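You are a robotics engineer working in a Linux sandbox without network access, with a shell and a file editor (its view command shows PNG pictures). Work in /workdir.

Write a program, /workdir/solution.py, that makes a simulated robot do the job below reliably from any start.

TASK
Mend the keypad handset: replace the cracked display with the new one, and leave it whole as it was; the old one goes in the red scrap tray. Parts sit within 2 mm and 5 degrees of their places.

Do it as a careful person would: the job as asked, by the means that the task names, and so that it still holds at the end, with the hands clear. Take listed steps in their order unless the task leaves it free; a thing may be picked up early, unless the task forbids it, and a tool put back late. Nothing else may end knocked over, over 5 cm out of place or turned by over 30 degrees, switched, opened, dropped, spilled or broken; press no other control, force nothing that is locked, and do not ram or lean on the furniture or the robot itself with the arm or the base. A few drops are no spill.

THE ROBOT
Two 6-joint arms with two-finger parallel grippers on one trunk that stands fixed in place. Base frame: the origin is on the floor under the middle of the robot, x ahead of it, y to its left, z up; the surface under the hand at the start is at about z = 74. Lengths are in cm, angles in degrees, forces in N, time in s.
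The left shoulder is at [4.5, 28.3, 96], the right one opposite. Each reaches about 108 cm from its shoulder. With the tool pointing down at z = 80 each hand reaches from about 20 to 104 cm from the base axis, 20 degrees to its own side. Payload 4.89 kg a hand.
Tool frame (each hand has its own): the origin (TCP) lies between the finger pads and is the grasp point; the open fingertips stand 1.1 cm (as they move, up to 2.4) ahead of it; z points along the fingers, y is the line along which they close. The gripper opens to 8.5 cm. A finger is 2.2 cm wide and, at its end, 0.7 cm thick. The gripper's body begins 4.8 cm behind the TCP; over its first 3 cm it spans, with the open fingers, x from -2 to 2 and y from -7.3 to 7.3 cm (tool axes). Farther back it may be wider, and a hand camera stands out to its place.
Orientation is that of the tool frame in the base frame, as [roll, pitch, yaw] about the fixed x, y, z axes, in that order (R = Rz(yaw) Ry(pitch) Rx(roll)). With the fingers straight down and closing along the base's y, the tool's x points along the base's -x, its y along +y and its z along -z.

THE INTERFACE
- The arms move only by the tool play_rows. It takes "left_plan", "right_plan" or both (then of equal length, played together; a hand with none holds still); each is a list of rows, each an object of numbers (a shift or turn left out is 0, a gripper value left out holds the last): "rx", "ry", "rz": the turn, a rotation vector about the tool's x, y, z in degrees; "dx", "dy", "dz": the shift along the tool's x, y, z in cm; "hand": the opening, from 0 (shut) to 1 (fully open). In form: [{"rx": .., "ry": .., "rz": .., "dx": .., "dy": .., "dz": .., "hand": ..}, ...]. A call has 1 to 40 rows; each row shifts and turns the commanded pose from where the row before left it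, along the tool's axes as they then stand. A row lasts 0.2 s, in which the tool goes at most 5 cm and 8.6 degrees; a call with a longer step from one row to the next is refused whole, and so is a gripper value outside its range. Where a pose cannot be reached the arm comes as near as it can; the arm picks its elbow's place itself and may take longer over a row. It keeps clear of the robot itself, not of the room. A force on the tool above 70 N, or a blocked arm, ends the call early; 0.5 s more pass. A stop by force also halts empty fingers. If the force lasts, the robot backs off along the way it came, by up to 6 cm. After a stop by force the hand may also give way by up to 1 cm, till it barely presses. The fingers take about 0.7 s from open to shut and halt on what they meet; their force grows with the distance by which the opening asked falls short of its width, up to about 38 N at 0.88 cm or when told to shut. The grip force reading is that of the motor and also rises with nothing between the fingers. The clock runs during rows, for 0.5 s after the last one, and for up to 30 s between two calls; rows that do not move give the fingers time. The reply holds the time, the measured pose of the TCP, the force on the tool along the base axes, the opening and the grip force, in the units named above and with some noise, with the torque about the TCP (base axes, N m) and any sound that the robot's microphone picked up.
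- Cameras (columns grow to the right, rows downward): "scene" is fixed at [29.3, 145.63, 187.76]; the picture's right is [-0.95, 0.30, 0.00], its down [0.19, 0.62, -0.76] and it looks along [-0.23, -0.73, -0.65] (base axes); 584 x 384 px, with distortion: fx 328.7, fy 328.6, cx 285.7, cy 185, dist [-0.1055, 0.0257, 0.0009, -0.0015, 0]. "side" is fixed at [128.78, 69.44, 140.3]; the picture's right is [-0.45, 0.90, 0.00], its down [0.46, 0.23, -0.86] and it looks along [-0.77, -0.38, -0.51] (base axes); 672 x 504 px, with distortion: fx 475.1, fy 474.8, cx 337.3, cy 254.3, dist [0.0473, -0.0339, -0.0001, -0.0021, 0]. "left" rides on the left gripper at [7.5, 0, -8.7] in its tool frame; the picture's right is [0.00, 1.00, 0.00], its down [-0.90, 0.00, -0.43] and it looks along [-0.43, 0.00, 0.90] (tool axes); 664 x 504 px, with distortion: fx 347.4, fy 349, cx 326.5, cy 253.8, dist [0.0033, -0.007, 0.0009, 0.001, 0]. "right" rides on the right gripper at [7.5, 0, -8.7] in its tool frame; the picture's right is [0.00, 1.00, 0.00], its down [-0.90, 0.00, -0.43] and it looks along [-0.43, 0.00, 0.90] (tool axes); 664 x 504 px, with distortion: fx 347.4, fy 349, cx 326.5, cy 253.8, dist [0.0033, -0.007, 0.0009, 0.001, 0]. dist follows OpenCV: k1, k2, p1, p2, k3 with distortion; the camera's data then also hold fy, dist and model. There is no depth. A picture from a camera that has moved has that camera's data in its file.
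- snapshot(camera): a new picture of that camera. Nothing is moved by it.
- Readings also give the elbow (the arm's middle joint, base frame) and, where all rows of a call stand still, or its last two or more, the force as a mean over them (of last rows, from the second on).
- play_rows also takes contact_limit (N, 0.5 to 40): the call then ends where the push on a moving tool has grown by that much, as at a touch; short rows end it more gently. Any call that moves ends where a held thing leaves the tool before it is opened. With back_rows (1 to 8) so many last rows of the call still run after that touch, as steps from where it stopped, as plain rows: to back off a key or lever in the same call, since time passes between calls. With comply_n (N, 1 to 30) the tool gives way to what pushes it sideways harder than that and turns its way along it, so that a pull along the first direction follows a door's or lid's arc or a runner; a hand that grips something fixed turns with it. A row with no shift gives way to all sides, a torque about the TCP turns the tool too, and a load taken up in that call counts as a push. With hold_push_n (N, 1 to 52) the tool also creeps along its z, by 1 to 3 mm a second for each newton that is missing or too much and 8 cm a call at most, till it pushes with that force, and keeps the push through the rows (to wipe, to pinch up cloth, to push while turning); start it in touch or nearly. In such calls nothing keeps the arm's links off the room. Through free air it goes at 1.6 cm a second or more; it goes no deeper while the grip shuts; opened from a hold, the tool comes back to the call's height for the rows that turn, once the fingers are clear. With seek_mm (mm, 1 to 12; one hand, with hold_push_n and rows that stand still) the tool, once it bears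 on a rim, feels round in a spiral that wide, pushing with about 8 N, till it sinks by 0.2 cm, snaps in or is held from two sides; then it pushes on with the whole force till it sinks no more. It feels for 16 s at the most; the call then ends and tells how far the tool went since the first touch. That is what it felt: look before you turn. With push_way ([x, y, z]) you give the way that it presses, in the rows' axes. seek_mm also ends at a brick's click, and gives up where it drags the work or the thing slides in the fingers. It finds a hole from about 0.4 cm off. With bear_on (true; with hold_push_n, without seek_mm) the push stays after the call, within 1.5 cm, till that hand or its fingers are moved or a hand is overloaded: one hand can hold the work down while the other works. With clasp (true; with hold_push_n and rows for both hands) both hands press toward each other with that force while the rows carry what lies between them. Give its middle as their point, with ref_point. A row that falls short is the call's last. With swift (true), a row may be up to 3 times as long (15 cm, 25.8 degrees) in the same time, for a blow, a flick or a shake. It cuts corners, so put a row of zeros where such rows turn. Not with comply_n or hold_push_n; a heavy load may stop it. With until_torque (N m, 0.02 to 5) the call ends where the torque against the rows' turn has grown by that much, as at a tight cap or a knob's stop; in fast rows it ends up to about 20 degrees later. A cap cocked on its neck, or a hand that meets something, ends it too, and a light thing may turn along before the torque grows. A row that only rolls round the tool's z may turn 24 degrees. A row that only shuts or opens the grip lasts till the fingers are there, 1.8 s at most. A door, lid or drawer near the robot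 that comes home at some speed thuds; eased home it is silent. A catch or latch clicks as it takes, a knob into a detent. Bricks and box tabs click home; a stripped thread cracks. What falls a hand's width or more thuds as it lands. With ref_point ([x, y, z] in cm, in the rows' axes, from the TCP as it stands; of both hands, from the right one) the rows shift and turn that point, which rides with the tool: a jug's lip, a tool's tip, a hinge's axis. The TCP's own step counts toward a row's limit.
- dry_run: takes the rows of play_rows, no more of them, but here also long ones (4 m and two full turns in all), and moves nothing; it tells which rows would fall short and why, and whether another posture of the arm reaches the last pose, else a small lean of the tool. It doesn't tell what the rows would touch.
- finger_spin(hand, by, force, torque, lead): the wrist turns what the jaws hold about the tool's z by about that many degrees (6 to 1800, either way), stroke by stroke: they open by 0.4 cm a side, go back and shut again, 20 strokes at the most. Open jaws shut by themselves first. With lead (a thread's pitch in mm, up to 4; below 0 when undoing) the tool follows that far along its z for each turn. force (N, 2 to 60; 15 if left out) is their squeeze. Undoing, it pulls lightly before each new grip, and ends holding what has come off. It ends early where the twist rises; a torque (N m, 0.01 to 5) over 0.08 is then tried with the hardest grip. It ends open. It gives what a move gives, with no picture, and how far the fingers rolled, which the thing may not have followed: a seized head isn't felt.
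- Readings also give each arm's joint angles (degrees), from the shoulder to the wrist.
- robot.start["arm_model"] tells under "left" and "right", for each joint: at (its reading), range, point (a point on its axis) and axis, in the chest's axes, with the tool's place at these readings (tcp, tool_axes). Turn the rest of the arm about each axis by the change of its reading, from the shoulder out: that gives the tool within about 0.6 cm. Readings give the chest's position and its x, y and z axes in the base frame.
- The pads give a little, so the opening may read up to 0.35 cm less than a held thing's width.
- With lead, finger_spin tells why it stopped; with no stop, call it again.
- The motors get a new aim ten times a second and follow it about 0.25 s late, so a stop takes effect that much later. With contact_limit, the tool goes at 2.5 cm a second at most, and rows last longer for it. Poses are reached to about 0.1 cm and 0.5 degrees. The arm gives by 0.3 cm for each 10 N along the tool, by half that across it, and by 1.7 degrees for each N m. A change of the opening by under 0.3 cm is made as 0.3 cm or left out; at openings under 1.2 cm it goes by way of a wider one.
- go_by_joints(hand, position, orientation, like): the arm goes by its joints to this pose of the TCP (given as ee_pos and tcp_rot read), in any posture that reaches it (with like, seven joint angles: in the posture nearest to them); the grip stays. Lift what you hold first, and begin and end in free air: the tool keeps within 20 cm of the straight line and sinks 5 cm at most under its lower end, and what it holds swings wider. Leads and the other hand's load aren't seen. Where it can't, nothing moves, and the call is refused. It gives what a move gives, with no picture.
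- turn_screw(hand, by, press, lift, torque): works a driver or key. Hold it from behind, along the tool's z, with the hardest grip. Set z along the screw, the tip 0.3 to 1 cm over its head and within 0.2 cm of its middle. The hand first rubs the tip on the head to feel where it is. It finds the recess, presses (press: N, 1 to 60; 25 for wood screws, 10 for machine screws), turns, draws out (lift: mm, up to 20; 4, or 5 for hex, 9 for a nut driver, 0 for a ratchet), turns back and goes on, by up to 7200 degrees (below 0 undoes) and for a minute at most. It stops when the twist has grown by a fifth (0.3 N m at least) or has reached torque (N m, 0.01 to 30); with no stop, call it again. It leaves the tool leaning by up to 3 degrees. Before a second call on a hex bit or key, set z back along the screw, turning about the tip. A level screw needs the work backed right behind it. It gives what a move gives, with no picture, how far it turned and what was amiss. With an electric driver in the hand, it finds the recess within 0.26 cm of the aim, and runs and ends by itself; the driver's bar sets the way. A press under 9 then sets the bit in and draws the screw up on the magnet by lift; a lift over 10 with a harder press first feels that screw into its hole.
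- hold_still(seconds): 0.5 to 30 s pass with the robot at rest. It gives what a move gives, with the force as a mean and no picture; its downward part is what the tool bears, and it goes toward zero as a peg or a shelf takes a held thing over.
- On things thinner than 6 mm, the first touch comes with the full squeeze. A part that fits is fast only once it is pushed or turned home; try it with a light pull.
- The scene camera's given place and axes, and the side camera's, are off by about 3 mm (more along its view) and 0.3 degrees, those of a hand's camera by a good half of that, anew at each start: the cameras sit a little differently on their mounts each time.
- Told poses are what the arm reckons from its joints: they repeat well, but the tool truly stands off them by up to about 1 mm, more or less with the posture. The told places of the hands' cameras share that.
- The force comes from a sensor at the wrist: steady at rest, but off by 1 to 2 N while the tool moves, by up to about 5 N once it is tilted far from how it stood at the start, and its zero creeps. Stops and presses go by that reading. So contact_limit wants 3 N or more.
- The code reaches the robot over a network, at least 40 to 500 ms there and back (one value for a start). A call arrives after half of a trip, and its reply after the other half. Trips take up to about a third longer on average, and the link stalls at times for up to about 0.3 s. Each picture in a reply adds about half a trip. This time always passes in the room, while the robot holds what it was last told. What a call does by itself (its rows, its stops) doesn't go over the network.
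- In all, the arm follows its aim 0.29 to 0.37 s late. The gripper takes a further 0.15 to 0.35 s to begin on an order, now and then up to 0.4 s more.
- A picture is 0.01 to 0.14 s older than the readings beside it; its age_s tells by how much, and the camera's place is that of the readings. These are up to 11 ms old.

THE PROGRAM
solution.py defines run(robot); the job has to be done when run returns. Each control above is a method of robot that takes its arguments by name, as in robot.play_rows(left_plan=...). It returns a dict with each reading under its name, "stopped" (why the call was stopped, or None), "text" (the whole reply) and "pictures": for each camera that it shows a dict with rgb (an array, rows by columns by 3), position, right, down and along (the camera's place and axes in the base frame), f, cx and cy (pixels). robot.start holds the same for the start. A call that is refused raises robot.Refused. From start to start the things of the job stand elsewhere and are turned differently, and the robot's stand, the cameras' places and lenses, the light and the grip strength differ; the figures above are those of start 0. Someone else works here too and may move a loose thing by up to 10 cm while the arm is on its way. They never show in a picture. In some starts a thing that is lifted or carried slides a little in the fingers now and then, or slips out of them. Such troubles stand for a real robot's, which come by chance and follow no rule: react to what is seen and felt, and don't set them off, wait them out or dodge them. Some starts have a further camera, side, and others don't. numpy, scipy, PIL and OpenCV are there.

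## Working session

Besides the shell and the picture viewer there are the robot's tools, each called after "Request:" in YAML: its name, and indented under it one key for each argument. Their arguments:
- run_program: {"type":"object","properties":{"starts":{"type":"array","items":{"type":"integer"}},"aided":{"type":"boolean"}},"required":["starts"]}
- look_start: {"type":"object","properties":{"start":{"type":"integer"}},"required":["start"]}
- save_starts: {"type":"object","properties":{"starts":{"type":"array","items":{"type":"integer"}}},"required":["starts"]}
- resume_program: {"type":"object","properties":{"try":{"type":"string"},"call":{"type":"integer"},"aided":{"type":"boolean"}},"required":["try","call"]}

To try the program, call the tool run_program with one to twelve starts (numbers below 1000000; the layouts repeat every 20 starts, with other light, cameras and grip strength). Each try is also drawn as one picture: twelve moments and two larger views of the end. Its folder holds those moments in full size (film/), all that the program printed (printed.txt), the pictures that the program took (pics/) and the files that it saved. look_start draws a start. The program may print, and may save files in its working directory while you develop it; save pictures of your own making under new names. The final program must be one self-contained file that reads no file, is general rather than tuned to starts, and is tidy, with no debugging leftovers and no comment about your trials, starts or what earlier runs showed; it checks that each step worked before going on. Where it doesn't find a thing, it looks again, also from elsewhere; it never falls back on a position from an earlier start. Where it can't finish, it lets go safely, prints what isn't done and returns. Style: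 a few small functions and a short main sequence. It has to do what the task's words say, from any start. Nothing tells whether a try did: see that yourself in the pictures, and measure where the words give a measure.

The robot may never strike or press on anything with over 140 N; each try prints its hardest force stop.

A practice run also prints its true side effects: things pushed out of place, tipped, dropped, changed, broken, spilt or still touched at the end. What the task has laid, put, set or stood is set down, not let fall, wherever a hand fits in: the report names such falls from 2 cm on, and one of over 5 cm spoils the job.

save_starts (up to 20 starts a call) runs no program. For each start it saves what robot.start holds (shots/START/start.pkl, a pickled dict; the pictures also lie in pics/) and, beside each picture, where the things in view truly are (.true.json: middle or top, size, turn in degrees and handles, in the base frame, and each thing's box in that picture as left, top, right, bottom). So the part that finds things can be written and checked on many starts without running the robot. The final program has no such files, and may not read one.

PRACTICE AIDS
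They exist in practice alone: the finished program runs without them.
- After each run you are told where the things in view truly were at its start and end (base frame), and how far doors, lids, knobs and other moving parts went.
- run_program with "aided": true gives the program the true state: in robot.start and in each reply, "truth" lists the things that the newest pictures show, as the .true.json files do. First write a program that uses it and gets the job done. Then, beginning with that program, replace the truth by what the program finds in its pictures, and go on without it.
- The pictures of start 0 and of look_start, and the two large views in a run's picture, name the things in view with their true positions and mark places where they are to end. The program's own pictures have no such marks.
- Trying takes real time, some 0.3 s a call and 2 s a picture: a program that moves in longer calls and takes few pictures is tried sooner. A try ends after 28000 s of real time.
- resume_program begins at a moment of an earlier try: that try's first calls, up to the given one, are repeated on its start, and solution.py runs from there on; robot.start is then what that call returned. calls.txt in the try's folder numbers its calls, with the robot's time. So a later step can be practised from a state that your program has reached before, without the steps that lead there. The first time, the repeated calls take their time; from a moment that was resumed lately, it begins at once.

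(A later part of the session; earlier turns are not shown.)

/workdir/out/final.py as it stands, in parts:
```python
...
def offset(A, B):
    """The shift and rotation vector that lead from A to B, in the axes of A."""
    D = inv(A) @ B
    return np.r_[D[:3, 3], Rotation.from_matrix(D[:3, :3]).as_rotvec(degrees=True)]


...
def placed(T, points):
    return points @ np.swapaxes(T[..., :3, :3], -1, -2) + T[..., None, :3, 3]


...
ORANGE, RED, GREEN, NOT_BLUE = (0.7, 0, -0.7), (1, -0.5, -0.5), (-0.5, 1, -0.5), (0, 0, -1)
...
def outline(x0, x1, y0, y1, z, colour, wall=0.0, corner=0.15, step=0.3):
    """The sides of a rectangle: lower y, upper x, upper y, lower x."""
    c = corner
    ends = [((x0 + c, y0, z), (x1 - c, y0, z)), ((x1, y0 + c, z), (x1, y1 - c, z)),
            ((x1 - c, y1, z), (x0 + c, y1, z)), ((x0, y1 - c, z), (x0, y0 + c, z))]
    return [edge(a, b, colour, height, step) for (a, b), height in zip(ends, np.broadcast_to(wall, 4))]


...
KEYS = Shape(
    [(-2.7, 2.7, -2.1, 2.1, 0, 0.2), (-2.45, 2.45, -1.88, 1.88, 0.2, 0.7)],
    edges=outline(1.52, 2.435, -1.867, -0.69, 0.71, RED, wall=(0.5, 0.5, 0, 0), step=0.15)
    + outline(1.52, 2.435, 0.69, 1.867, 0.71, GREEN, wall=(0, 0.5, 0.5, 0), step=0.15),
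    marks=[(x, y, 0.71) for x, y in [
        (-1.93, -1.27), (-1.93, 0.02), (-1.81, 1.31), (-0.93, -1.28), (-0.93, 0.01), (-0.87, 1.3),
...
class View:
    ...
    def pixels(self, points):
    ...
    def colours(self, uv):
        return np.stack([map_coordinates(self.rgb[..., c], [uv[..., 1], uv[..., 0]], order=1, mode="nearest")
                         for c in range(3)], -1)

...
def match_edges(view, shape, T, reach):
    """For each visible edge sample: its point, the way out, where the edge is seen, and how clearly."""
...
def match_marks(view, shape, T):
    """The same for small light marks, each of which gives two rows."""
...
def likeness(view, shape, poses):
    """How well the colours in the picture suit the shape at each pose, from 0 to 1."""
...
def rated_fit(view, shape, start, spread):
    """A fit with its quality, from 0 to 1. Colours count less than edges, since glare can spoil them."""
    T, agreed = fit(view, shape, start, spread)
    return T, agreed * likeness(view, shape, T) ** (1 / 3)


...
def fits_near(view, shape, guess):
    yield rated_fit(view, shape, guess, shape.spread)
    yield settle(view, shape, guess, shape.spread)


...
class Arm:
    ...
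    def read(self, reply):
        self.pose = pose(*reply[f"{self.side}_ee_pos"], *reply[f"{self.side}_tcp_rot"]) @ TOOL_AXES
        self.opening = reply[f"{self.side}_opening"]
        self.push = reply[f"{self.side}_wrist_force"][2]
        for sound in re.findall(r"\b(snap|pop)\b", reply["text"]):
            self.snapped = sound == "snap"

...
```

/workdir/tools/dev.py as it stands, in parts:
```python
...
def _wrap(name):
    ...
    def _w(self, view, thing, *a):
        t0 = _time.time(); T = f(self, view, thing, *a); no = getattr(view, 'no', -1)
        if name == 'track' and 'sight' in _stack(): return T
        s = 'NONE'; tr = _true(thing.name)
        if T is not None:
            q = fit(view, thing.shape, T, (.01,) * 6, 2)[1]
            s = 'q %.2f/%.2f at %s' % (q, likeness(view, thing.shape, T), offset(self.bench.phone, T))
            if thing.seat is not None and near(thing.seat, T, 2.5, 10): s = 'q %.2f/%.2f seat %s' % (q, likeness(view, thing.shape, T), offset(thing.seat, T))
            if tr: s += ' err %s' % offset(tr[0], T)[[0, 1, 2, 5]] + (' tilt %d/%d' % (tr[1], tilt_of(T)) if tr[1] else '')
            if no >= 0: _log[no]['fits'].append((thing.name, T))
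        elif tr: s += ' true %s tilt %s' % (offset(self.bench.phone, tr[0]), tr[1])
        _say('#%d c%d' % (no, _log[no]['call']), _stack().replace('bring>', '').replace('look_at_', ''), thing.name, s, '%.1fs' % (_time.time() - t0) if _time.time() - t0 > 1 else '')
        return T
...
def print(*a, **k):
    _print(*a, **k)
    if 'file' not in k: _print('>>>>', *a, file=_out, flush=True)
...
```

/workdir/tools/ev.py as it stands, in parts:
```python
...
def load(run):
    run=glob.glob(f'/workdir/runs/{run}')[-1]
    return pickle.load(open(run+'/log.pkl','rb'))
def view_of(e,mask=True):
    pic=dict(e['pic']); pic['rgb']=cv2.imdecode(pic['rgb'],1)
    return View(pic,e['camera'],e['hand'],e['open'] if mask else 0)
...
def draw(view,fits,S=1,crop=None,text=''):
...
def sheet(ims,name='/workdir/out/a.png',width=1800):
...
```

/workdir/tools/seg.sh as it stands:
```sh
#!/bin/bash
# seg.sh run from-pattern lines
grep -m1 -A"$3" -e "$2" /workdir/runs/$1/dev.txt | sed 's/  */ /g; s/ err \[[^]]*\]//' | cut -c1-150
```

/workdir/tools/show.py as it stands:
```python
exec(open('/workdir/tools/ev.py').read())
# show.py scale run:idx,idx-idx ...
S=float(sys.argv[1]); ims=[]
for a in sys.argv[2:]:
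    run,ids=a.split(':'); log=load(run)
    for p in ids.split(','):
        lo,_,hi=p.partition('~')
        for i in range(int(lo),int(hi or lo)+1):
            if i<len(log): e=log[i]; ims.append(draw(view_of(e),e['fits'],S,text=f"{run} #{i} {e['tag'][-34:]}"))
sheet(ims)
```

Request:
run_program:
  starts: [40,45,41,47]
  aided: true

```text
start 40: the program ran to its end; ended at 693 s after 358 calls; force stops 0; side effects: none; picture: runs/020_start40/film.png
truly, at the start (base frame, cm): new display middle [47.0, 4.7, 75.8], turned -105.0 degrees; inner frame middle [60.3, 4.1, 78.1], turned -135.0 degrees; key mat middle [58.3, 6.1, 78.7], turned -135.0 degrees; phone body middle [60.3, 4.0, 77.4], turned -135.0 degrees; front cover middle [60.3, 4.0, 78.2], turned -135.0 degrees; cracked display middle [62.4, 1.9, 77.9], turned -135.0 degrees; keypad scrap top [49.6, -9.1, 74.6], turned 142.0 degrees; black charger middle [78.3, 36.3, 75.0], turned -40.0 degrees; red scrap tray middle [49.6, -9.1, 75.3], turned 142.0 degrees; leaflet middle [87.2, -11.4, 87.3], turned -132.0 degrees; boxed phone middle [89.0, 25.6, 74.8], turned -47.0 degrees; brown mailer right inner wall middle [87.0, 42.8, 74.1], turned to 0.0 degrees (shut 90.0, open 0.0); brown mailer right wall top middle [89.5, 45.3, 74.1], turned to 0.0 degrees (shut 90.0, open 0.0); brown mailer right outer wall middle [92.0, 47.8, 74.1], turned to -0.0 degrees (shut 90.0, open 0.0); display rest middle [47.0, 4.7, 74.9], turned -105.0 degrees; brown mailer right front ear middle [86.9, 54.7, 74.1], turned to -0.0 degrees (shut 90.0, open 0.0)
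truly, at the end (base frame, cm): new display middle [55.2, 0.5, 74.9], turned 40.0 degrees; inner frame middle [70.1, 9.5, 74.6], turned -135.0 degrees; key mat middle [61.8, 15.4, 74.5], turned 45.0 degrees; phone body middle [60.3, 4.0, 77.4], turned -135.0 degrees; front cover middle [64.7, 23.7, 74.8], turned -135.0 degrees; cracked display middle [49.6, -9.4, 74.8], turned -38.0 degrees; keypad scrap top [49.5, -9.2, 74.6], turned 142.0 degrees; display rest middle [47.0, 4.7, 74.9], turned -105.0 degrees; red scrap tray middle [49.5, -9.2, 75.3], turned 142.0 degrees; leaflet middle [87.2, -11.4, 87.3], turned -132.0 degrees
truly, parts that move: brown mailer right inner wall turns from 90 (shut) to 0 (open) degrees: 0 at the start, 0 to 0 on the way, 0 at the end; brown mailer right wall top turns from 90 (shut) to 0 (open) degrees: 0 at the start, 0 to 0 on the way, 0 at the end; brown mailer right outer wall turns from 90 (shut) to 0 (open) degrees: -0 at the start, -0 to -0 on the way, -0 at the end; brown mailer right front ear turns from 90 (shut) to 0 (open) degrees: -0 at the start, -0 to -0 on the way, -0 at the end; brown mailer right back ear turns from 90 (shut) to 0 (open) degrees: 0 at the start, 0 to 0 on the way, 0 at the end; brown mailer right lid wing turns from 90 (shut) to 0 (open) degrees: 0 at the start, 0 to 0 on the way, 0 at the end
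key mat: simulated slip
key mat: something is in the fingers' way
key mat: it isn't where it was
key mat: simulated slip
key mat: it isn't where it was
cracked display: simulated slip
cracked display: it isn't where it was
cracked display: simulated slip
new display: simulated slip
new display: it isn't where it was
new display: it isn't where it was
new display: it isn't where it was
new display: it isn't where it was
new display: it isn't where it was
new display: it isn't where it was
Stopped: the new display can't be laid on the mat. Not done: fit the new display, fit the inner frame, fit the key mat, fit the front cover
calls 358 pictures 121 time 692.7

start 45: the program ran to its end; ended at 510 s after 322 calls; force stops 0; side effects: none; picture: runs/020_start45/film.png
truly, at the start (base frame, cm): new display middle [45.3, 4.6, 75.8], turned -113.0 degrees; inner frame middle [63.8, 7.6, 78.1], turned -135.0 degrees; key mat middle [61.8, 9.6, 78.7], turned -135.0 degrees; phone body middle [63.9, 7.6, 77.4], turned -135.0 degrees; front cover middle [63.9, 7.6, 78.2], turned -135.0 degrees; cracked display middle [66.0, 5.4, 77.9], turned -135.0 degrees; keypad scrap top [52.0, -5.6, 74.6], turned 56.0 degrees; red scrap tray middle [52.0, -5.6, 75.3], turned 56.0 degrees; display rest middle [45.3, 4.6, 74.9], turned -113.0 degrees; leaflet middle [82.2, -13.0, 87.3], turned -138.0 degrees
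truly, at the end (base frame, cm): new display middle [66.0, 5.5, 77.9], turned -135.0 degrees; inner frame middle [63.8, 7.6, 78.1], turned -135.0 degrees; key mat middle [61.6, 14.3, 77.4], turned 169.0 degrees; phone body middle [63.9, 7.6, 77.4], turned -135.0 degrees; front cover middle [68.1, 27.4, 74.8], turned -135.0 degrees; cracked display middle [52.0, -5.8, 74.8], turned -34.0 degrees; keypad scrap top [52.0, -5.6, 74.6], turned 56.0 degrees; display rest middle [45.3, 4.6, 74.9], turned -113.0 degrees; red scrap tray middle [52.0, -5.6, 75.3], turned 56.0 degrees; leaflet middle [82.2, -13.0, 87.3], turned -138.0 degrees; black charger middle [81.9, 39.9, 75.0], turned -40.0 degrees; boxed phone middle [92.5, 29.1, 74.8], turned -47.0 degrees
truly, parts that move: brown mailer right inner wall turns from 90 (shut) to 0 (open) degrees: 0 at the start, 0 to 0 on the way, 0 at the end; brown mailer right wall top turns from 90 (shut) to 0 (open) degrees: 0 at the start, 0 to 0 on the way, 0 at the end; brown mailer right outer wall turns from 90 (shut) to 0 (open) degrees: -0 at the start, -0 to -0 on the way, -0 at the end; brown mailer right front ear turns from 90 (shut) to 0 (open) degrees: -0 at the start, -0 to -0 on the way, -0 at the end; brown mailer right back ear turns from 90 (shut) to 0 (open) degrees: 0 at the start, 0 to 0 on the way, 0 at the end
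key mat: simulated slip
key mat: simulated slip
cracked display: simulated slip
cracked display: simulated slip
key mat: simulated slip
key mat: it isn't where it was
key mat: it isn't where it was
key mat: it isn't where it was
key mat: it isn't where it was
key mat: it isn't where it was
key mat: it isn't where it was
Stopped: the key mat can't be laid on the mat. Not done: fit the key mat, fit the front cover
calls 322 pictures 103 time 509.7

start 41: the program ran to its end; ended at 211 s after 103 calls; force stops 0; side effects: none; picture: runs/020_start41/film.png
truly, at the start (base frame, cm): new display middle [44.3, 4.2, 75.8], turned -160.0 degrees; inner frame middle [56.7, 0.5, 78.1], turned -135.0 degrees; key mat middle [54.7, 2.5, 78.7], turned -135.0 degrees; phone body middle [56.8, 0.5, 77.4], turned -135.0 degrees; front cover middle [56.8, 0.5, 78.2], turned -135.0 degrees; cracked display middle [58.9, -1.6, 77.9], turned -135.0 degrees; keypad scrap top [43.3, -13.9, 74.6], turned 46.0 degrees; black charger middle [74.8, 32.8, 75.0], turned -40.0 degrees; brown mailer right inner wall middle [83.5, 39.3, 74.1], turned to 0.0 degrees (shut 90.0, open 0.0); red scrap tray middle [43.3, -13.9, 75.3], turned 46.0 degrees; boxed phone middle [85.4, 22.0, 74.8], turned -47.0 degrees; leaflet middle [83.9, -13.8, 87.3], turned -141.0 degrees; brown mailer right wall top middle [86.0, 41.7, 74.1], turned to 0.0 degrees (shut 90.0, open 0.0); brown mailer right outer wall middle [88.5, 44.3, 74.1], turned to -0.0 degrees (shut 90.0, open 0.0); brown mailer right front ear middle [83.4, 51.2, 74.1], turned to -0.0 degrees (shut 90.0, open 0.0); brown mailer right back ear middle [95.4, 39.1, 74.1], turned to 0.0 degrees (shut 90.0, open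 0.0)
truly, at the end (base frame, cm): new display middle [44.3, 4.2, 75.8], turned -160.0 degrees; inner frame middle [56.8, 0.5, 78.1], turned -135.0 degrees; key mat middle [55.0, 6.7, 77.5], turned 150.0 degrees; phone body middle [56.8, 0.5, 77.4], turned -135.0 degrees; front cover middle [61.1, 20.4, 74.8], turned -135.0 degrees; cracked display middle [58.9, -1.6, 77.9], turned -135.0 degrees; keypad scrap top [43.3, -13.9, 74.6], turned 46.0 degrees; display rest middle [44.3, 4.2, 74.9], turned -160.0 degrees; red scrap tray middle [43.3, -13.9, 75.3], turned 46.0 degrees; leaflet middle [83.9, -13.8, 87.3], turned -141.0 degrees; black charger middle [74.8, 32.8, 75.0], turned -40.0 degrees; boxed phone middle [85.4, 22.0, 74.8], turned -47.0 degrees
truly, parts that move: brown mailer right inner wall turns from 90 (shut) to 0 (open) degrees: 0 at the start, 0 to 0 on the way, 0 at the end; brown mailer right wall top turns from 90 (shut) to 0 (open) degrees: 0 at the start, 0 to 0 on the way, 0 at the end; brown mailer right outer wall turns from 90 (shut) to 0 (open) degrees: -0 at the start, -0 to -0 on the way, -0 at the end; brown mailer right front ear turns from 90 (shut) to 0 (open) degrees: -0 at the start, -0 to -0 on the way, -0 at the end; brown mailer right back ear turns from 90 (shut) to 0 (open) degrees: 0 at the start, 0 to 0 on the way, 0 at the end; brown mailer right lid wing turns from 90 (shut) to 0 (open) degrees: 0 at the start, 0 to 0 on the way, 0 at the end
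key mat: simulated slip
key mat: it isn't where it was
key mat: it isn't where it was
key mat: it isn't where it was
key mat: it isn't where it was
key mat: it isn't where it was
Stopped: the key mat can't be laid on the mat. Not done: take off the key mat, take off the inner frame, scrap the cracked display, fit the new display, fit the inner frame, fit the key mat, fit the front cover
calls 103 pictures 32 time 210.6

start 47: the program ran to its end; ended at 160 s after 99 calls; force stops 0; side effects: none; picture: runs/020_start47/film.png
truly, at the start (base frame, cm): new display middle [33.6, -8.2, 75.8], turned -67.0 degrees; inner frame middle [44.7, 10.5, 78.1], turned -90.0 degrees; key mat middle [41.9, 10.5, 78.7], turned -90.0 degrees; phone body middle [44.8, 10.5, 77.4], turned -90.0 degrees; front cover middle [44.8, 10.5, 78.2], turned -90.0 degrees; cracked display middle [47.8, 10.5, 77.9], turned -90.0 degrees; keypad scrap top [52.1, 0.6, 74.6], turned -18.0 degrees; red scrap tray middle [52.1, 0.6, 75.3], turned -18.0 degrees; display rest middle [33.6, -8.2, 74.9], turned -67.0 degrees; leaflet middle [75.1, 7.8, 87.3], turned -96.0 degrees; boxed phone middle [49.8, 46.0, 74.8], turned -2.0 degrees; black charger middle [34.7, 46.1, 75.0], turned 5.0 degrees
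truly, at the end (base frame, cm): new display middle [33.6, -8.2, 75.8], turned -67.0 degrees; inner frame middle [44.8, 10.5, 78.1], turned -90.0 degrees; key mat middle [39.0, 13.6, 77.5], turned -162.0 degrees; phone body middle [44.8, 10.5, 77.4], turned -90.0 degrees; front cover middle [33.7, 27.5, 74.8], turned -90.0 degrees; cracked display middle [47.8, 10.5, 77.9], turned -90.0 degrees; keypad scrap top [52.1, 0.6, 74.6], turned -18.0 degrees; red scrap tray middle [52.1, 0.6, 75.3], turned -18.0 degrees; display rest middle [33.6, -8.2, 74.9], turned -67.0 degrees; leaflet middle [75.1, 7.8, 87.3], turned -96.0 degrees; black charger middle [34.7, 46.1, 75.0], turned 5.0 degrees; boxed phone middle [49.8, 46.0, 74.8], turned -2.0 degrees
truly, parts that move: brown mailer right inner wall turns from 90 (shut) to 0 (open) degrees: 0 at the start, 0 to 0 on the way, 0 at the end; brown mailer right wall top turns from 90 (shut) to 0 (open) degrees: 0 at the start, 0 to 0 on the way, 0 at the end; brown mailer right outer wall turns from 90 (shut) to 0 (open) degrees: -0 at the start, -0 to -0 on the way, -0 at the end; brown mailer right front ear turns from 90 (shut) to 0 (open) degrees: -0 at the start, -0 to -0 on the way, -0 at the end; brown mailer right back ear turns from 90 (shut) to 0 (open) degrees: 0 at the start, 0 to 0 on the way, 0 at the end
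key mat: simulated slip
key mat: it isn't where it was
key mat: the arm fell short of its aim
key mat: it isn't where it was
key mat: the arm fell short of its aim
key mat: it isn't where it was
Stopped: the key mat can't be laid on the mat. Not done: take off the key mat, take off the inner frame, scrap the cracked display, fit the new display, fit the inner frame, fit the key mat, fit the front cover
calls 99 pictures 32 time 159.6
```

```bash
cd /workdir && for r in 41 47; do tools/seg.sh 020_start$r 'DROP' 24 | grep -v '>>>> key mat: it' ; echo; done; tac runs/020_start40/dev.txt | head -28 | tac | sed 's/  */ /g; s/ err \[[^]]*\]//' | cut -c1-150 | grep -v '>>>>'
```

```text
 DROP key mat from [ -5.74 3.07 1.18 -48.23]
>>>> key mat: simulated slip
#19 c57 set_aside>find>search key mat NONE true [ -5.75 3.13 -3.42 0. 0. -74.94] tilt 68 1.1s
#20 c59 set_aside>find>search key mat q 0.74/0.91 at [ -5.61 2.83 -0.69 -61.43 -32.6 -49.22] tilt 68/67 
#21 c61 set_aside>find>search key mat q 0.78/0.95 at [ -5.72 2.69 -0.25 -61.77 -32.01 -49.2 ] tilt 68/67 1.5s
 grip key mat [ 1.1 0. 2.5 0. 30. 0. ] 3.76 5.0 0.0s
#22 c65 set_aside>pick>lying key mat NONE true [ -5.75 3.13 -3.42 0. 0. -74.94] tilt 68 
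#23 c69 set_aside>find>search key mat q 0.80/0.95 at [ -5.75 2.69 -0.21 -61.85 -32.03 -49.24] tilt 68/67 1.0s
 grip key mat [ 1.1 0. 2.5 0. -30. 180. ] 3.76 5.0 0.1s
#24 c73 set_aside>pick>lying key mat NONE true [ -5.75 3.13 -3.42 0. 0. -74.94] tilt 68 
#25 c77 set_aside>find>search key mat q 0.80/0.96 at [ -5.72 2.67 -0.34 -61.15 -31.89 -49.17] tilt 68/66 1.5s
 grip key mat [ 1.68 -0. 2.17 0. 50. 0. ] 3.76 5.0 0.1s
#26 c81 set_aside>pick>lying key mat NONE true [ -5.75 3.13 -3.42 0. 0. -74.94] tilt 68 
#27 c85 set_aside>find>search key mat q 0.80/0.95 at [ -5.74 2.66 -0.28 -61.58 -32.08 -49.14] tilt 68/66 1.2s
 grip key mat [ 1.1 0. 2.5 0. 30. 0. ] 3.76 5.0 0.1s
#28 c89 set_aside>pick>lying key mat NONE true [ -5.75 3.13 -3.42 0. 0. -74.94] tilt 68 
#29 c93 set_aside>find>search key mat q 0.81/0.95 at [ -5.74 2.66 -0.25 -61.79 -32.12 -49.1 ] tilt 68/67 1.5s
 grip key mat [ 1.1 -0. 2.5 0. -30. 180. ] 3.76 5.0 0.1s
#30 c97 set_aside>pick>lying key mat NONE true [ -5.75 3.13 -3.42 0. 0. -74.94] tilt 68 
#31 c101 set_aside>find>search key mat q 0.78/0.96 at [ -5.73 2.65 -0.26 -61.88 -32.09 -49.16] tilt 68/67 1.5s

 DROP key mat from [ -5.81 3.29 1.18 -47.41]
>>>> key mat: simulated slip
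#19 c57 set_aside>find>search key mat NONE true [ -5.83 3.1 -3.39 0. 0. -71.91] tilt 69 1.1s
#20 c59 set_aside>find>search key mat NONE true [ -5.83 3.1 -3.39 0. 0. -71.91] tilt 69 
#21 c61 set_aside>find>search key mat NONE true [ -5.83 3.1 -3.39 0. 0. -71.91] tilt 69 
#22 c63 set_aside>find>search key mat NONE true [ -5.83 3.1 -3.39 0. 0. -71.91] tilt 69 
#23 c65 set_aside>find>search key mat q 0.84/0.94 at [ -5.91 2.68 -0.35 -62.89 -27.16 -43.03] tilt 69/66 1.7s
 grip key mat [ 1.68 -0. 2.17 -0. 50. -0. ] 3.76 5.0 0.1s
#24 c69 set_aside>pick>lying key mat NONE true [ -5.83 3.1 -3.39 0. 0. -71.91] tilt 69 
#25 c73 set_aside>find>search key mat q 0.77/0.94 at [ -5.93 2.75 -0.21 -64.42 -27.6 -43.1 ] tilt 69/68 1.4s
 grip key mat [ 0. -1.55 2.06 0. 50. -90. ] 4.9 6.1 0.1s
>>>> key mat: the arm fell short of its aim
#26 c77 set_aside>find>search key mat q 0.76/0.94 at [ -5.9 2.75 -0.16 -64.87 -28.19 -42.94] tilt 69/68 1.4s
 grip key mat [ 1.68 0. 2.17 0. 50. -0. ] 3.76 5.0 0.0s
#27 c81 set_aside>pick>lying key mat NONE true [ -5.83 3.1 -3.39 0. 0. -71.91] tilt 69 
#28 c85 set_aside>find>search key mat q 0.78/0.94 at [ -5.93 2.76 -0.15 -64.81 -28.35 -42.93] tilt 69/68 
 grip key mat [ 0. -1.55 2.06 0. 50. -90. ] 4.9 6.1 0.0s
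>>>> key mat: the arm fell short of its aim
#29 c89 set_aside>find>search key mat q 0.78/0.94 at [ -5.89 2.78 -0.13 -65.16 -28.29 -42.99] tilt 69/69 1.4s
 grip key mat [ 1.68 -0. 2.17 0. 50. 0. ] 3.76 5.0 0.1s
#30 c93 set_aside>pick>lying key mat NONE true [ -5.83 3.1 -3.39 0. 0. -71.91] tilt 69 
#31 c97 set_aside>find>search key mat q 0.80/0.94 at [ -5.9 2.74 -0.2 -64.24 -28.23 -43.04] tilt 69/68 1.0s

#107 c306 fit_in>find>search new display q 0.99/1.00 at [ -1.17 -6. -2.9 -0.98 -20.36 173.6 ] tilt 167/13 
#108 c308 fit_in>set_aside>find>search new display q 0.99/1.00 at [ -1.16 -6.01 -2.91 -1.15 -19.84 173.59] tilt 167/13 
 grip new display [ 0. -1.17 2.17 0. -35. 90. ] 4.8 6.0 0.0s
#109 c312 fit_in>set_aside>pick>lying new display q 0.89/0.94 at [ -1.22 -7.14 -3.3 0.61 -35.2 175.6 ] tilt 167/22 
#110 c316 fit_in>set_aside>find>search new display q 1.00/1.00 at [ -1.14 -6.01 -2.92 -1.41 -19.94 173.54] tilt 167/13 
 grip new display [ 0. -1.17 2.17 0. -35. 90. ] 4.8 6.0 0.0s
#111 c320 fit_in>set_aside>pick>lying new display q 0.87/0.89 at [ -1.21 -7.12 -3.35 1.06 -33.65 175.34] tilt 167/21 
#112 c324 fit_in>set_aside>find>search new display q 0.99/1.00 at [ -1.13 -6.01 -2.91 -1.32 -20.15 173.6 ] tilt 167/13 
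 grip new display [ 0. -1.17 2.17 0. -35. 90. ] 4.8 6.0 0.0s
#113 c328 fit_in>set_aside>pick>lying new display q 0.85/0.89 at [ -1.22 -7.09 -3.27 0.98 -33.8 175.33] tilt 167/21 
#114 c332 fit_in>set_aside>find>search new display q 0.99/1.00 at [ -1.14 -6.02 -2.93 -1.26 -20.25 173.61] tilt 167/13 
 grip new display [ 0. -1.17 2.17 0. -35. 90. ] 4.8 6.0 0.0s
#115 c336 fit_in>set_aside>pick>lying new display q 0.86/0.89 at [ -1.22 -6.98 -3.23 1.1 -33.94 175.23] tilt 167/21 
#116 c340 fit_in>set_aside>find>search new display q 0.99/1.00 at [ -1.16 -6.02 -2.91 -1.13 -20.16 173.61] tilt 167/13 
 grip new display [ -0. -1.17 2.17 0. -35. 90. ] 4.8 6.0 0.0s
#117 c344 fit_in>set_aside>pick>lying new display q 0.88/0.88 at [ -1.21 -7.15 -3.34 0.94 -33.67 175.47] tilt 167/21 
#118 c348 fit_in>set_aside>find>search new display q 0.99/1.00 at [ -1.16 -6. -2.91 -1.27 -20.07 173.58] tilt 167/13 
 grip new display [ 0. -1.17 2.17 0. -35. 90. ] 4.8 6.0 0.0s
#119 c352 fit_in>set_aside>pick>lying new display q 0.89/0.88 at [ -1.21 -7.1 -3.3 0.53 -34.4 175.8 ] tilt 167/22 
#120 c356 fit_in>set_aside>find>search new display q 1.00/1.00 at [ -1.15 -6.02 -2.91 -1.37 -19.87 173.61] tilt 167/13 
```

```bash
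cd /workdir && python tools/show.py 0.9 020_start41:21,22,26 020_start47:24 020_start40:108,109
```

```text
(no output)
```

View /workdir/out/a.png

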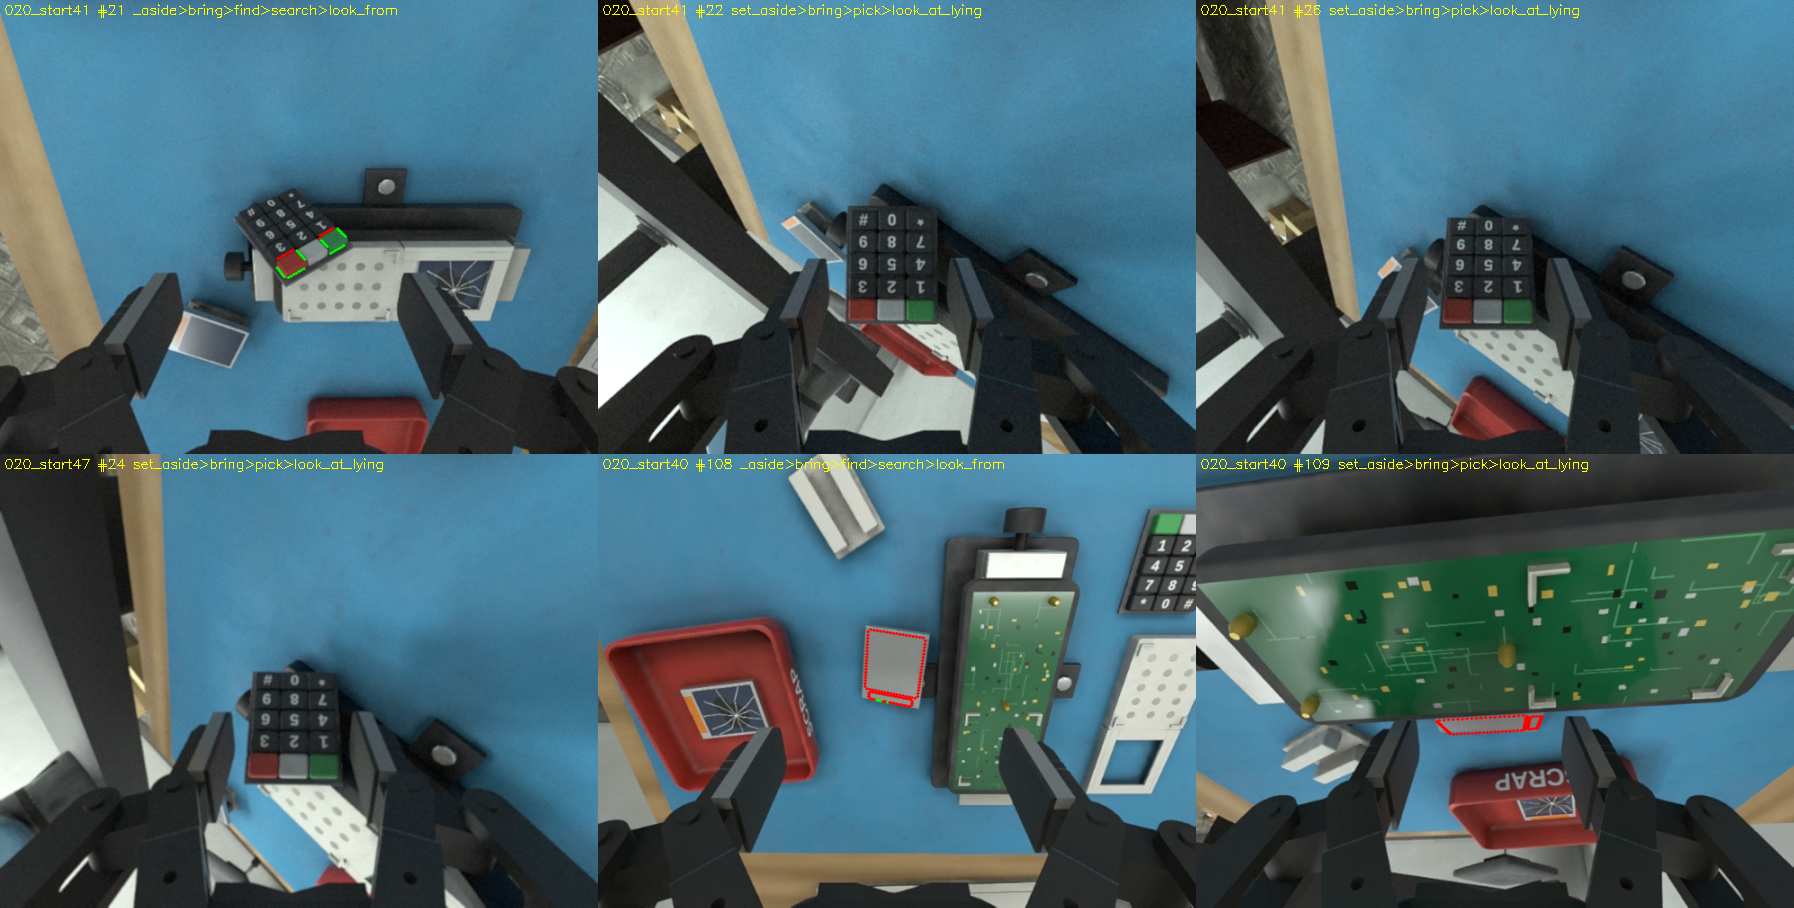

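```bash
cd /workdir && cat > out/t4.py <<'EOF'
exec(open('/workdir/tools/ev.py').read())
ims=[]
for run,i,j in [('020_start41',21,21),('020_start41',21,22),('020_start41',25,26),('020_start47',23,24),('020_start47',25,25)]:
    log=load(run); T0=log[i]['fits'][-1][1]; v=view_of(log[j])
    for T,q in fits_near(v,KEYS,T0):
        p,o,s,st=match_edges(v,KEYS,T,2); m=match_marks(v,KEYS,T)
        print(run,j,'q %.2f like %.2f'%(q,likeness(v,KEYS,T)),'edge str %.2f'%st.mean(),'marks %.2f'%m[3].mean(),offset(T0,T))
    print('   colours',v.colours(v.pixels(placed(T,np.array([[2,-1.27,.71],[2,0,.71],[2,1.27,.71],[.55,.63,.71]])))).round().tolist())
    x,y=v.pixels(T[:3,3]); ims.append(draw(v,[(KEYS,T)],2.4,(x-75,y-90,x+75,y+80),text=f'{run} {j}'))
sheet(ims)
EOF
python out/t4.py
```

```text
020_start41 21 q 0.77 like 0.95 edge str 0.94 marks 4.00 [ 0.   -0.    0.01 -0.04 -0.03  0.  ]
020_start41 21 q 0.77 like 1.00 edge str 0.95 marks 4.00 [ -0.07   0.6   -0.98   9.83 -14.32  -7.2 ]
   colours [[109.0, 40.0, 36.0], [112.0, 124.0, 125.0], [38.0, 98.0, 55.0], [17.0, 22.0, 22.0]]
020_start41 22 q 0.65 like 0.96 edge str 0.81 marks 3.96 [ 0.05  0.08  0.05  2.19 -4.19 -0.24]
020_start41 22 q 0.63 like 0.96 edge str 0.81 marks 3.96 [ 0.04  0.08  0.05  2.4  -3.93 -0.25]
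   colours [[95.0, 35.0, 28.0], [98.0, 108.0, 109.0], [34.0, 88.0, 45.0], [3.0, 3.0, 3.0]]
020_start41 26 q 0.40 like 0.70 edge str 0.51 marks 3.98 [ 0.02  0.03  0.04 -0.66 -1.83 -0.19]
020_start41 26 q 0.40 like 0.69 edge str 0.50 marks 3.98 [ 0.01  0.03  0.03 -0.68 -1.61 -0.19]
   colours [[69.0, 29.0, 25.0], [76.0, 87.0, 87.0], [33.0, 75.0, 44.0], [12.0, 14.0, 14.0]]
020_start47 24 q 0.38 like 0.72 edge str 0.56 marks 3.95 [ 0.1  -0.04  0.04 -1.45 -1.78 -0.44]
020_start47 24 q 0.38 like 0.72 edge str 0.55 marks 3.95 [ 0.1  -0.04  0.04 -1.51 -1.7  -0.43]
   colours [[77.0, 32.0, 29.0], [89.0, 97.0, 97.0], [28.0, 68.0, 39.0], [9.0, 11.0, 11.0]]
020_start47 25 q 0.73 like 0.94 edge str 0.93 marks 4.00 [ 0.02 -0.02  0.03 -0.12 -0.4  -0.09]
020_start47 25 q 0.61 like 1.00 edge str 0.95 marks 4.00 [ -0.18   0.78  -1.11   9.96 -13.22  -7.72]
   colours [[114.0, 44.0, 38.0], [117.0, 130.0, 132.0], [35.0, 102.0, 57.0], [23.0, 28.0, 31.0]]
```

View /workdir/out/a.png

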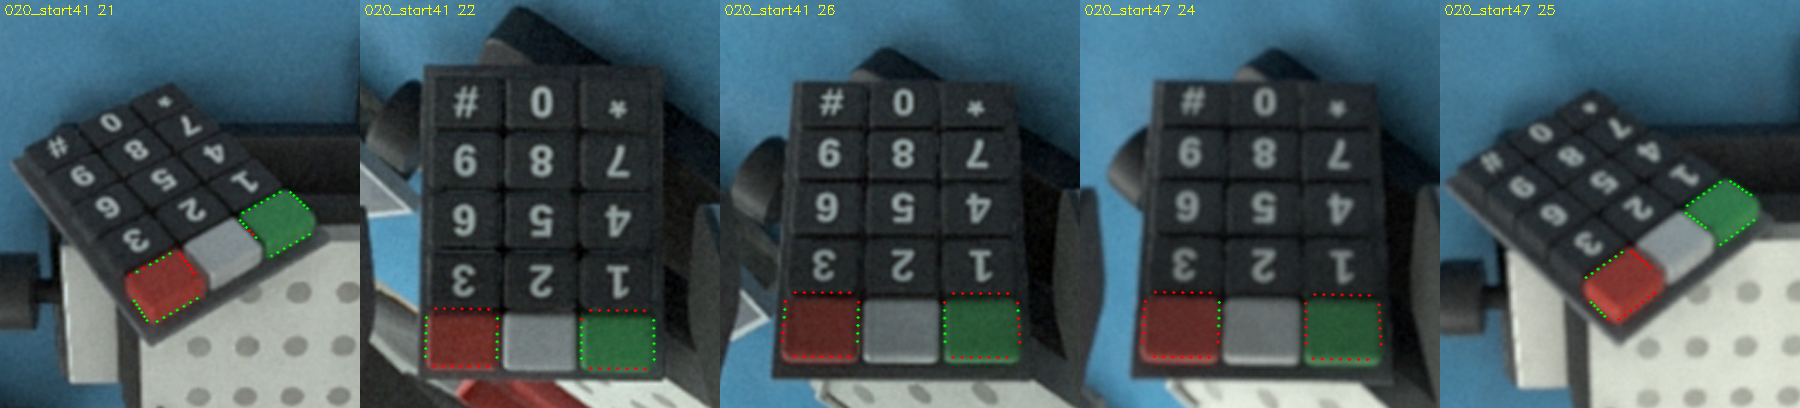

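```bash
cd /workdir && cat > out/t5.py <<'EOF'
exec(open('/workdir/tools/ev.py').read())
from scipy.optimize import minimize
data=[]
for run,ids in [('020_start41',[21,23]),('020_start47',[23,25,28])]:
    log=load(run)
    for i in ids: data.append(('steep',view_of(log[i]),log[i]['fits'][-1][1]))
for run,i,j in [('020_start41',21,22),('020_start41',25,26),('020_start47',23,24),('020_start41',23,24)]:
    log=load(run); data.append(('grip',view_of(log[j]),log[i]['fits'][-1][1]))
for run in ['017_start21','017_start23','017_start25','017_start28','020_start40','020_start45','019_start2']:
    log=load(run); k=[e for e in log if any(n=='key mat' for n,_ in e['fits']) and e['truth']['key mat']['tilt']<100]
    for e in k[::4]:
        v=view_of(e); T=e['fits'][-1][1]
        if rated_fit(v,KEYS,T,KEYS.spread)[1]>.7: data.append(('usual',v,T))
import dataclasses
def model(p):
    x0,x1,y0,y1,wi,wo=p
    return dataclasses.replace(KEYS,edges=outline(x0,x1,-y1,-y0,0.71,RED,wall=(wo,wo,wi,wi),step=.15)+outline(x0,x1,y0,y1,0.71,GREEN,wall=(wi,wo,wo,wi),step=.15))
def refit(sh): 
    return [rated_fit(v,sh,T,sh.spread) for _,v,T in data]
def report(p):
    f=refit(model(p))
    print(np.array(p),{k:'%.2f/%.2f'%(min(q),np.mean(q)) for k in ('steep','grip','usual') for q in [[b for (a,_,_),(_,b) in zip(data,f) if a==k]]}, 'shift',np.mean([offset(T,g[0]) for (a,_,T),g in zip(data,f) if a=='usual'],0)); return f
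p=np.array([1.52,2.435,.69,1.867,0,.5]); print(len(data))
for it in range(4):
    f=report(p)
    def cost(p):
        sh=model(p); c=0
        for (k,v,_),(T,_) in zip(data,f):
            pts,out,seen,st=match_edges(v,sh,T,3); m=np.sum((seen-v.pixels(placed(T,pts)))*out,1); c+=(1 if k=='usual' else 3)*np.mean(st*np.log1p(m**2))/max(st.mean(),.1)
        return c
    p=minimize(cost,p,method='Nelder-Mead',options=dict(maxfev=150,initial_simplex=np.r_[[p],p+np.diag([.03,.03,.03,.03,.08,.08])])).x
report(p)
EOF
python out/t5.py
```

```text
54
[1.52 2.44 0.69 1.87 0.   0.5 ] {'steep': '0.73/0.77', 'grip': '0.38/0.49', 'usual': '0.78/0.94'} shift [ 0.    0.    0.    0.02 -0.02  0.  ]
[1.6  2.45 0.7  1.87 0.1  0.5 ] {'steep': '0.94/0.95', 'grip': '0.46/0.58', 'usual': '0.83/0.96'} shift [-0.    0.    0.    0.    0.19  0.01]
[1.6  2.45 0.7  1.87 0.1  0.51] {'steep': '0.94/0.95', 'grip': '0.46/0.57', 'usual': '0.83/0.96'} shift [-0.01  0.    0.    0.01  0.28  0.01]
[1.61 2.46 0.7  1.87 0.11 0.53] {'steep': '0.93/0.95', 'grip': '0.46/0.58', 'usual': '0.85/0.96'} shift [-0.01  0.    0.    0.01  0.33  0.01]
[1.62 2.46 0.7  1.87 0.11 0.54] {'steep': '0.93/0.94', 'grip': '0.47/0.58', 'usual': '0.84/0.96'} shift [-0.01  0.   -0.    0.01  0.38  0.01]
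```

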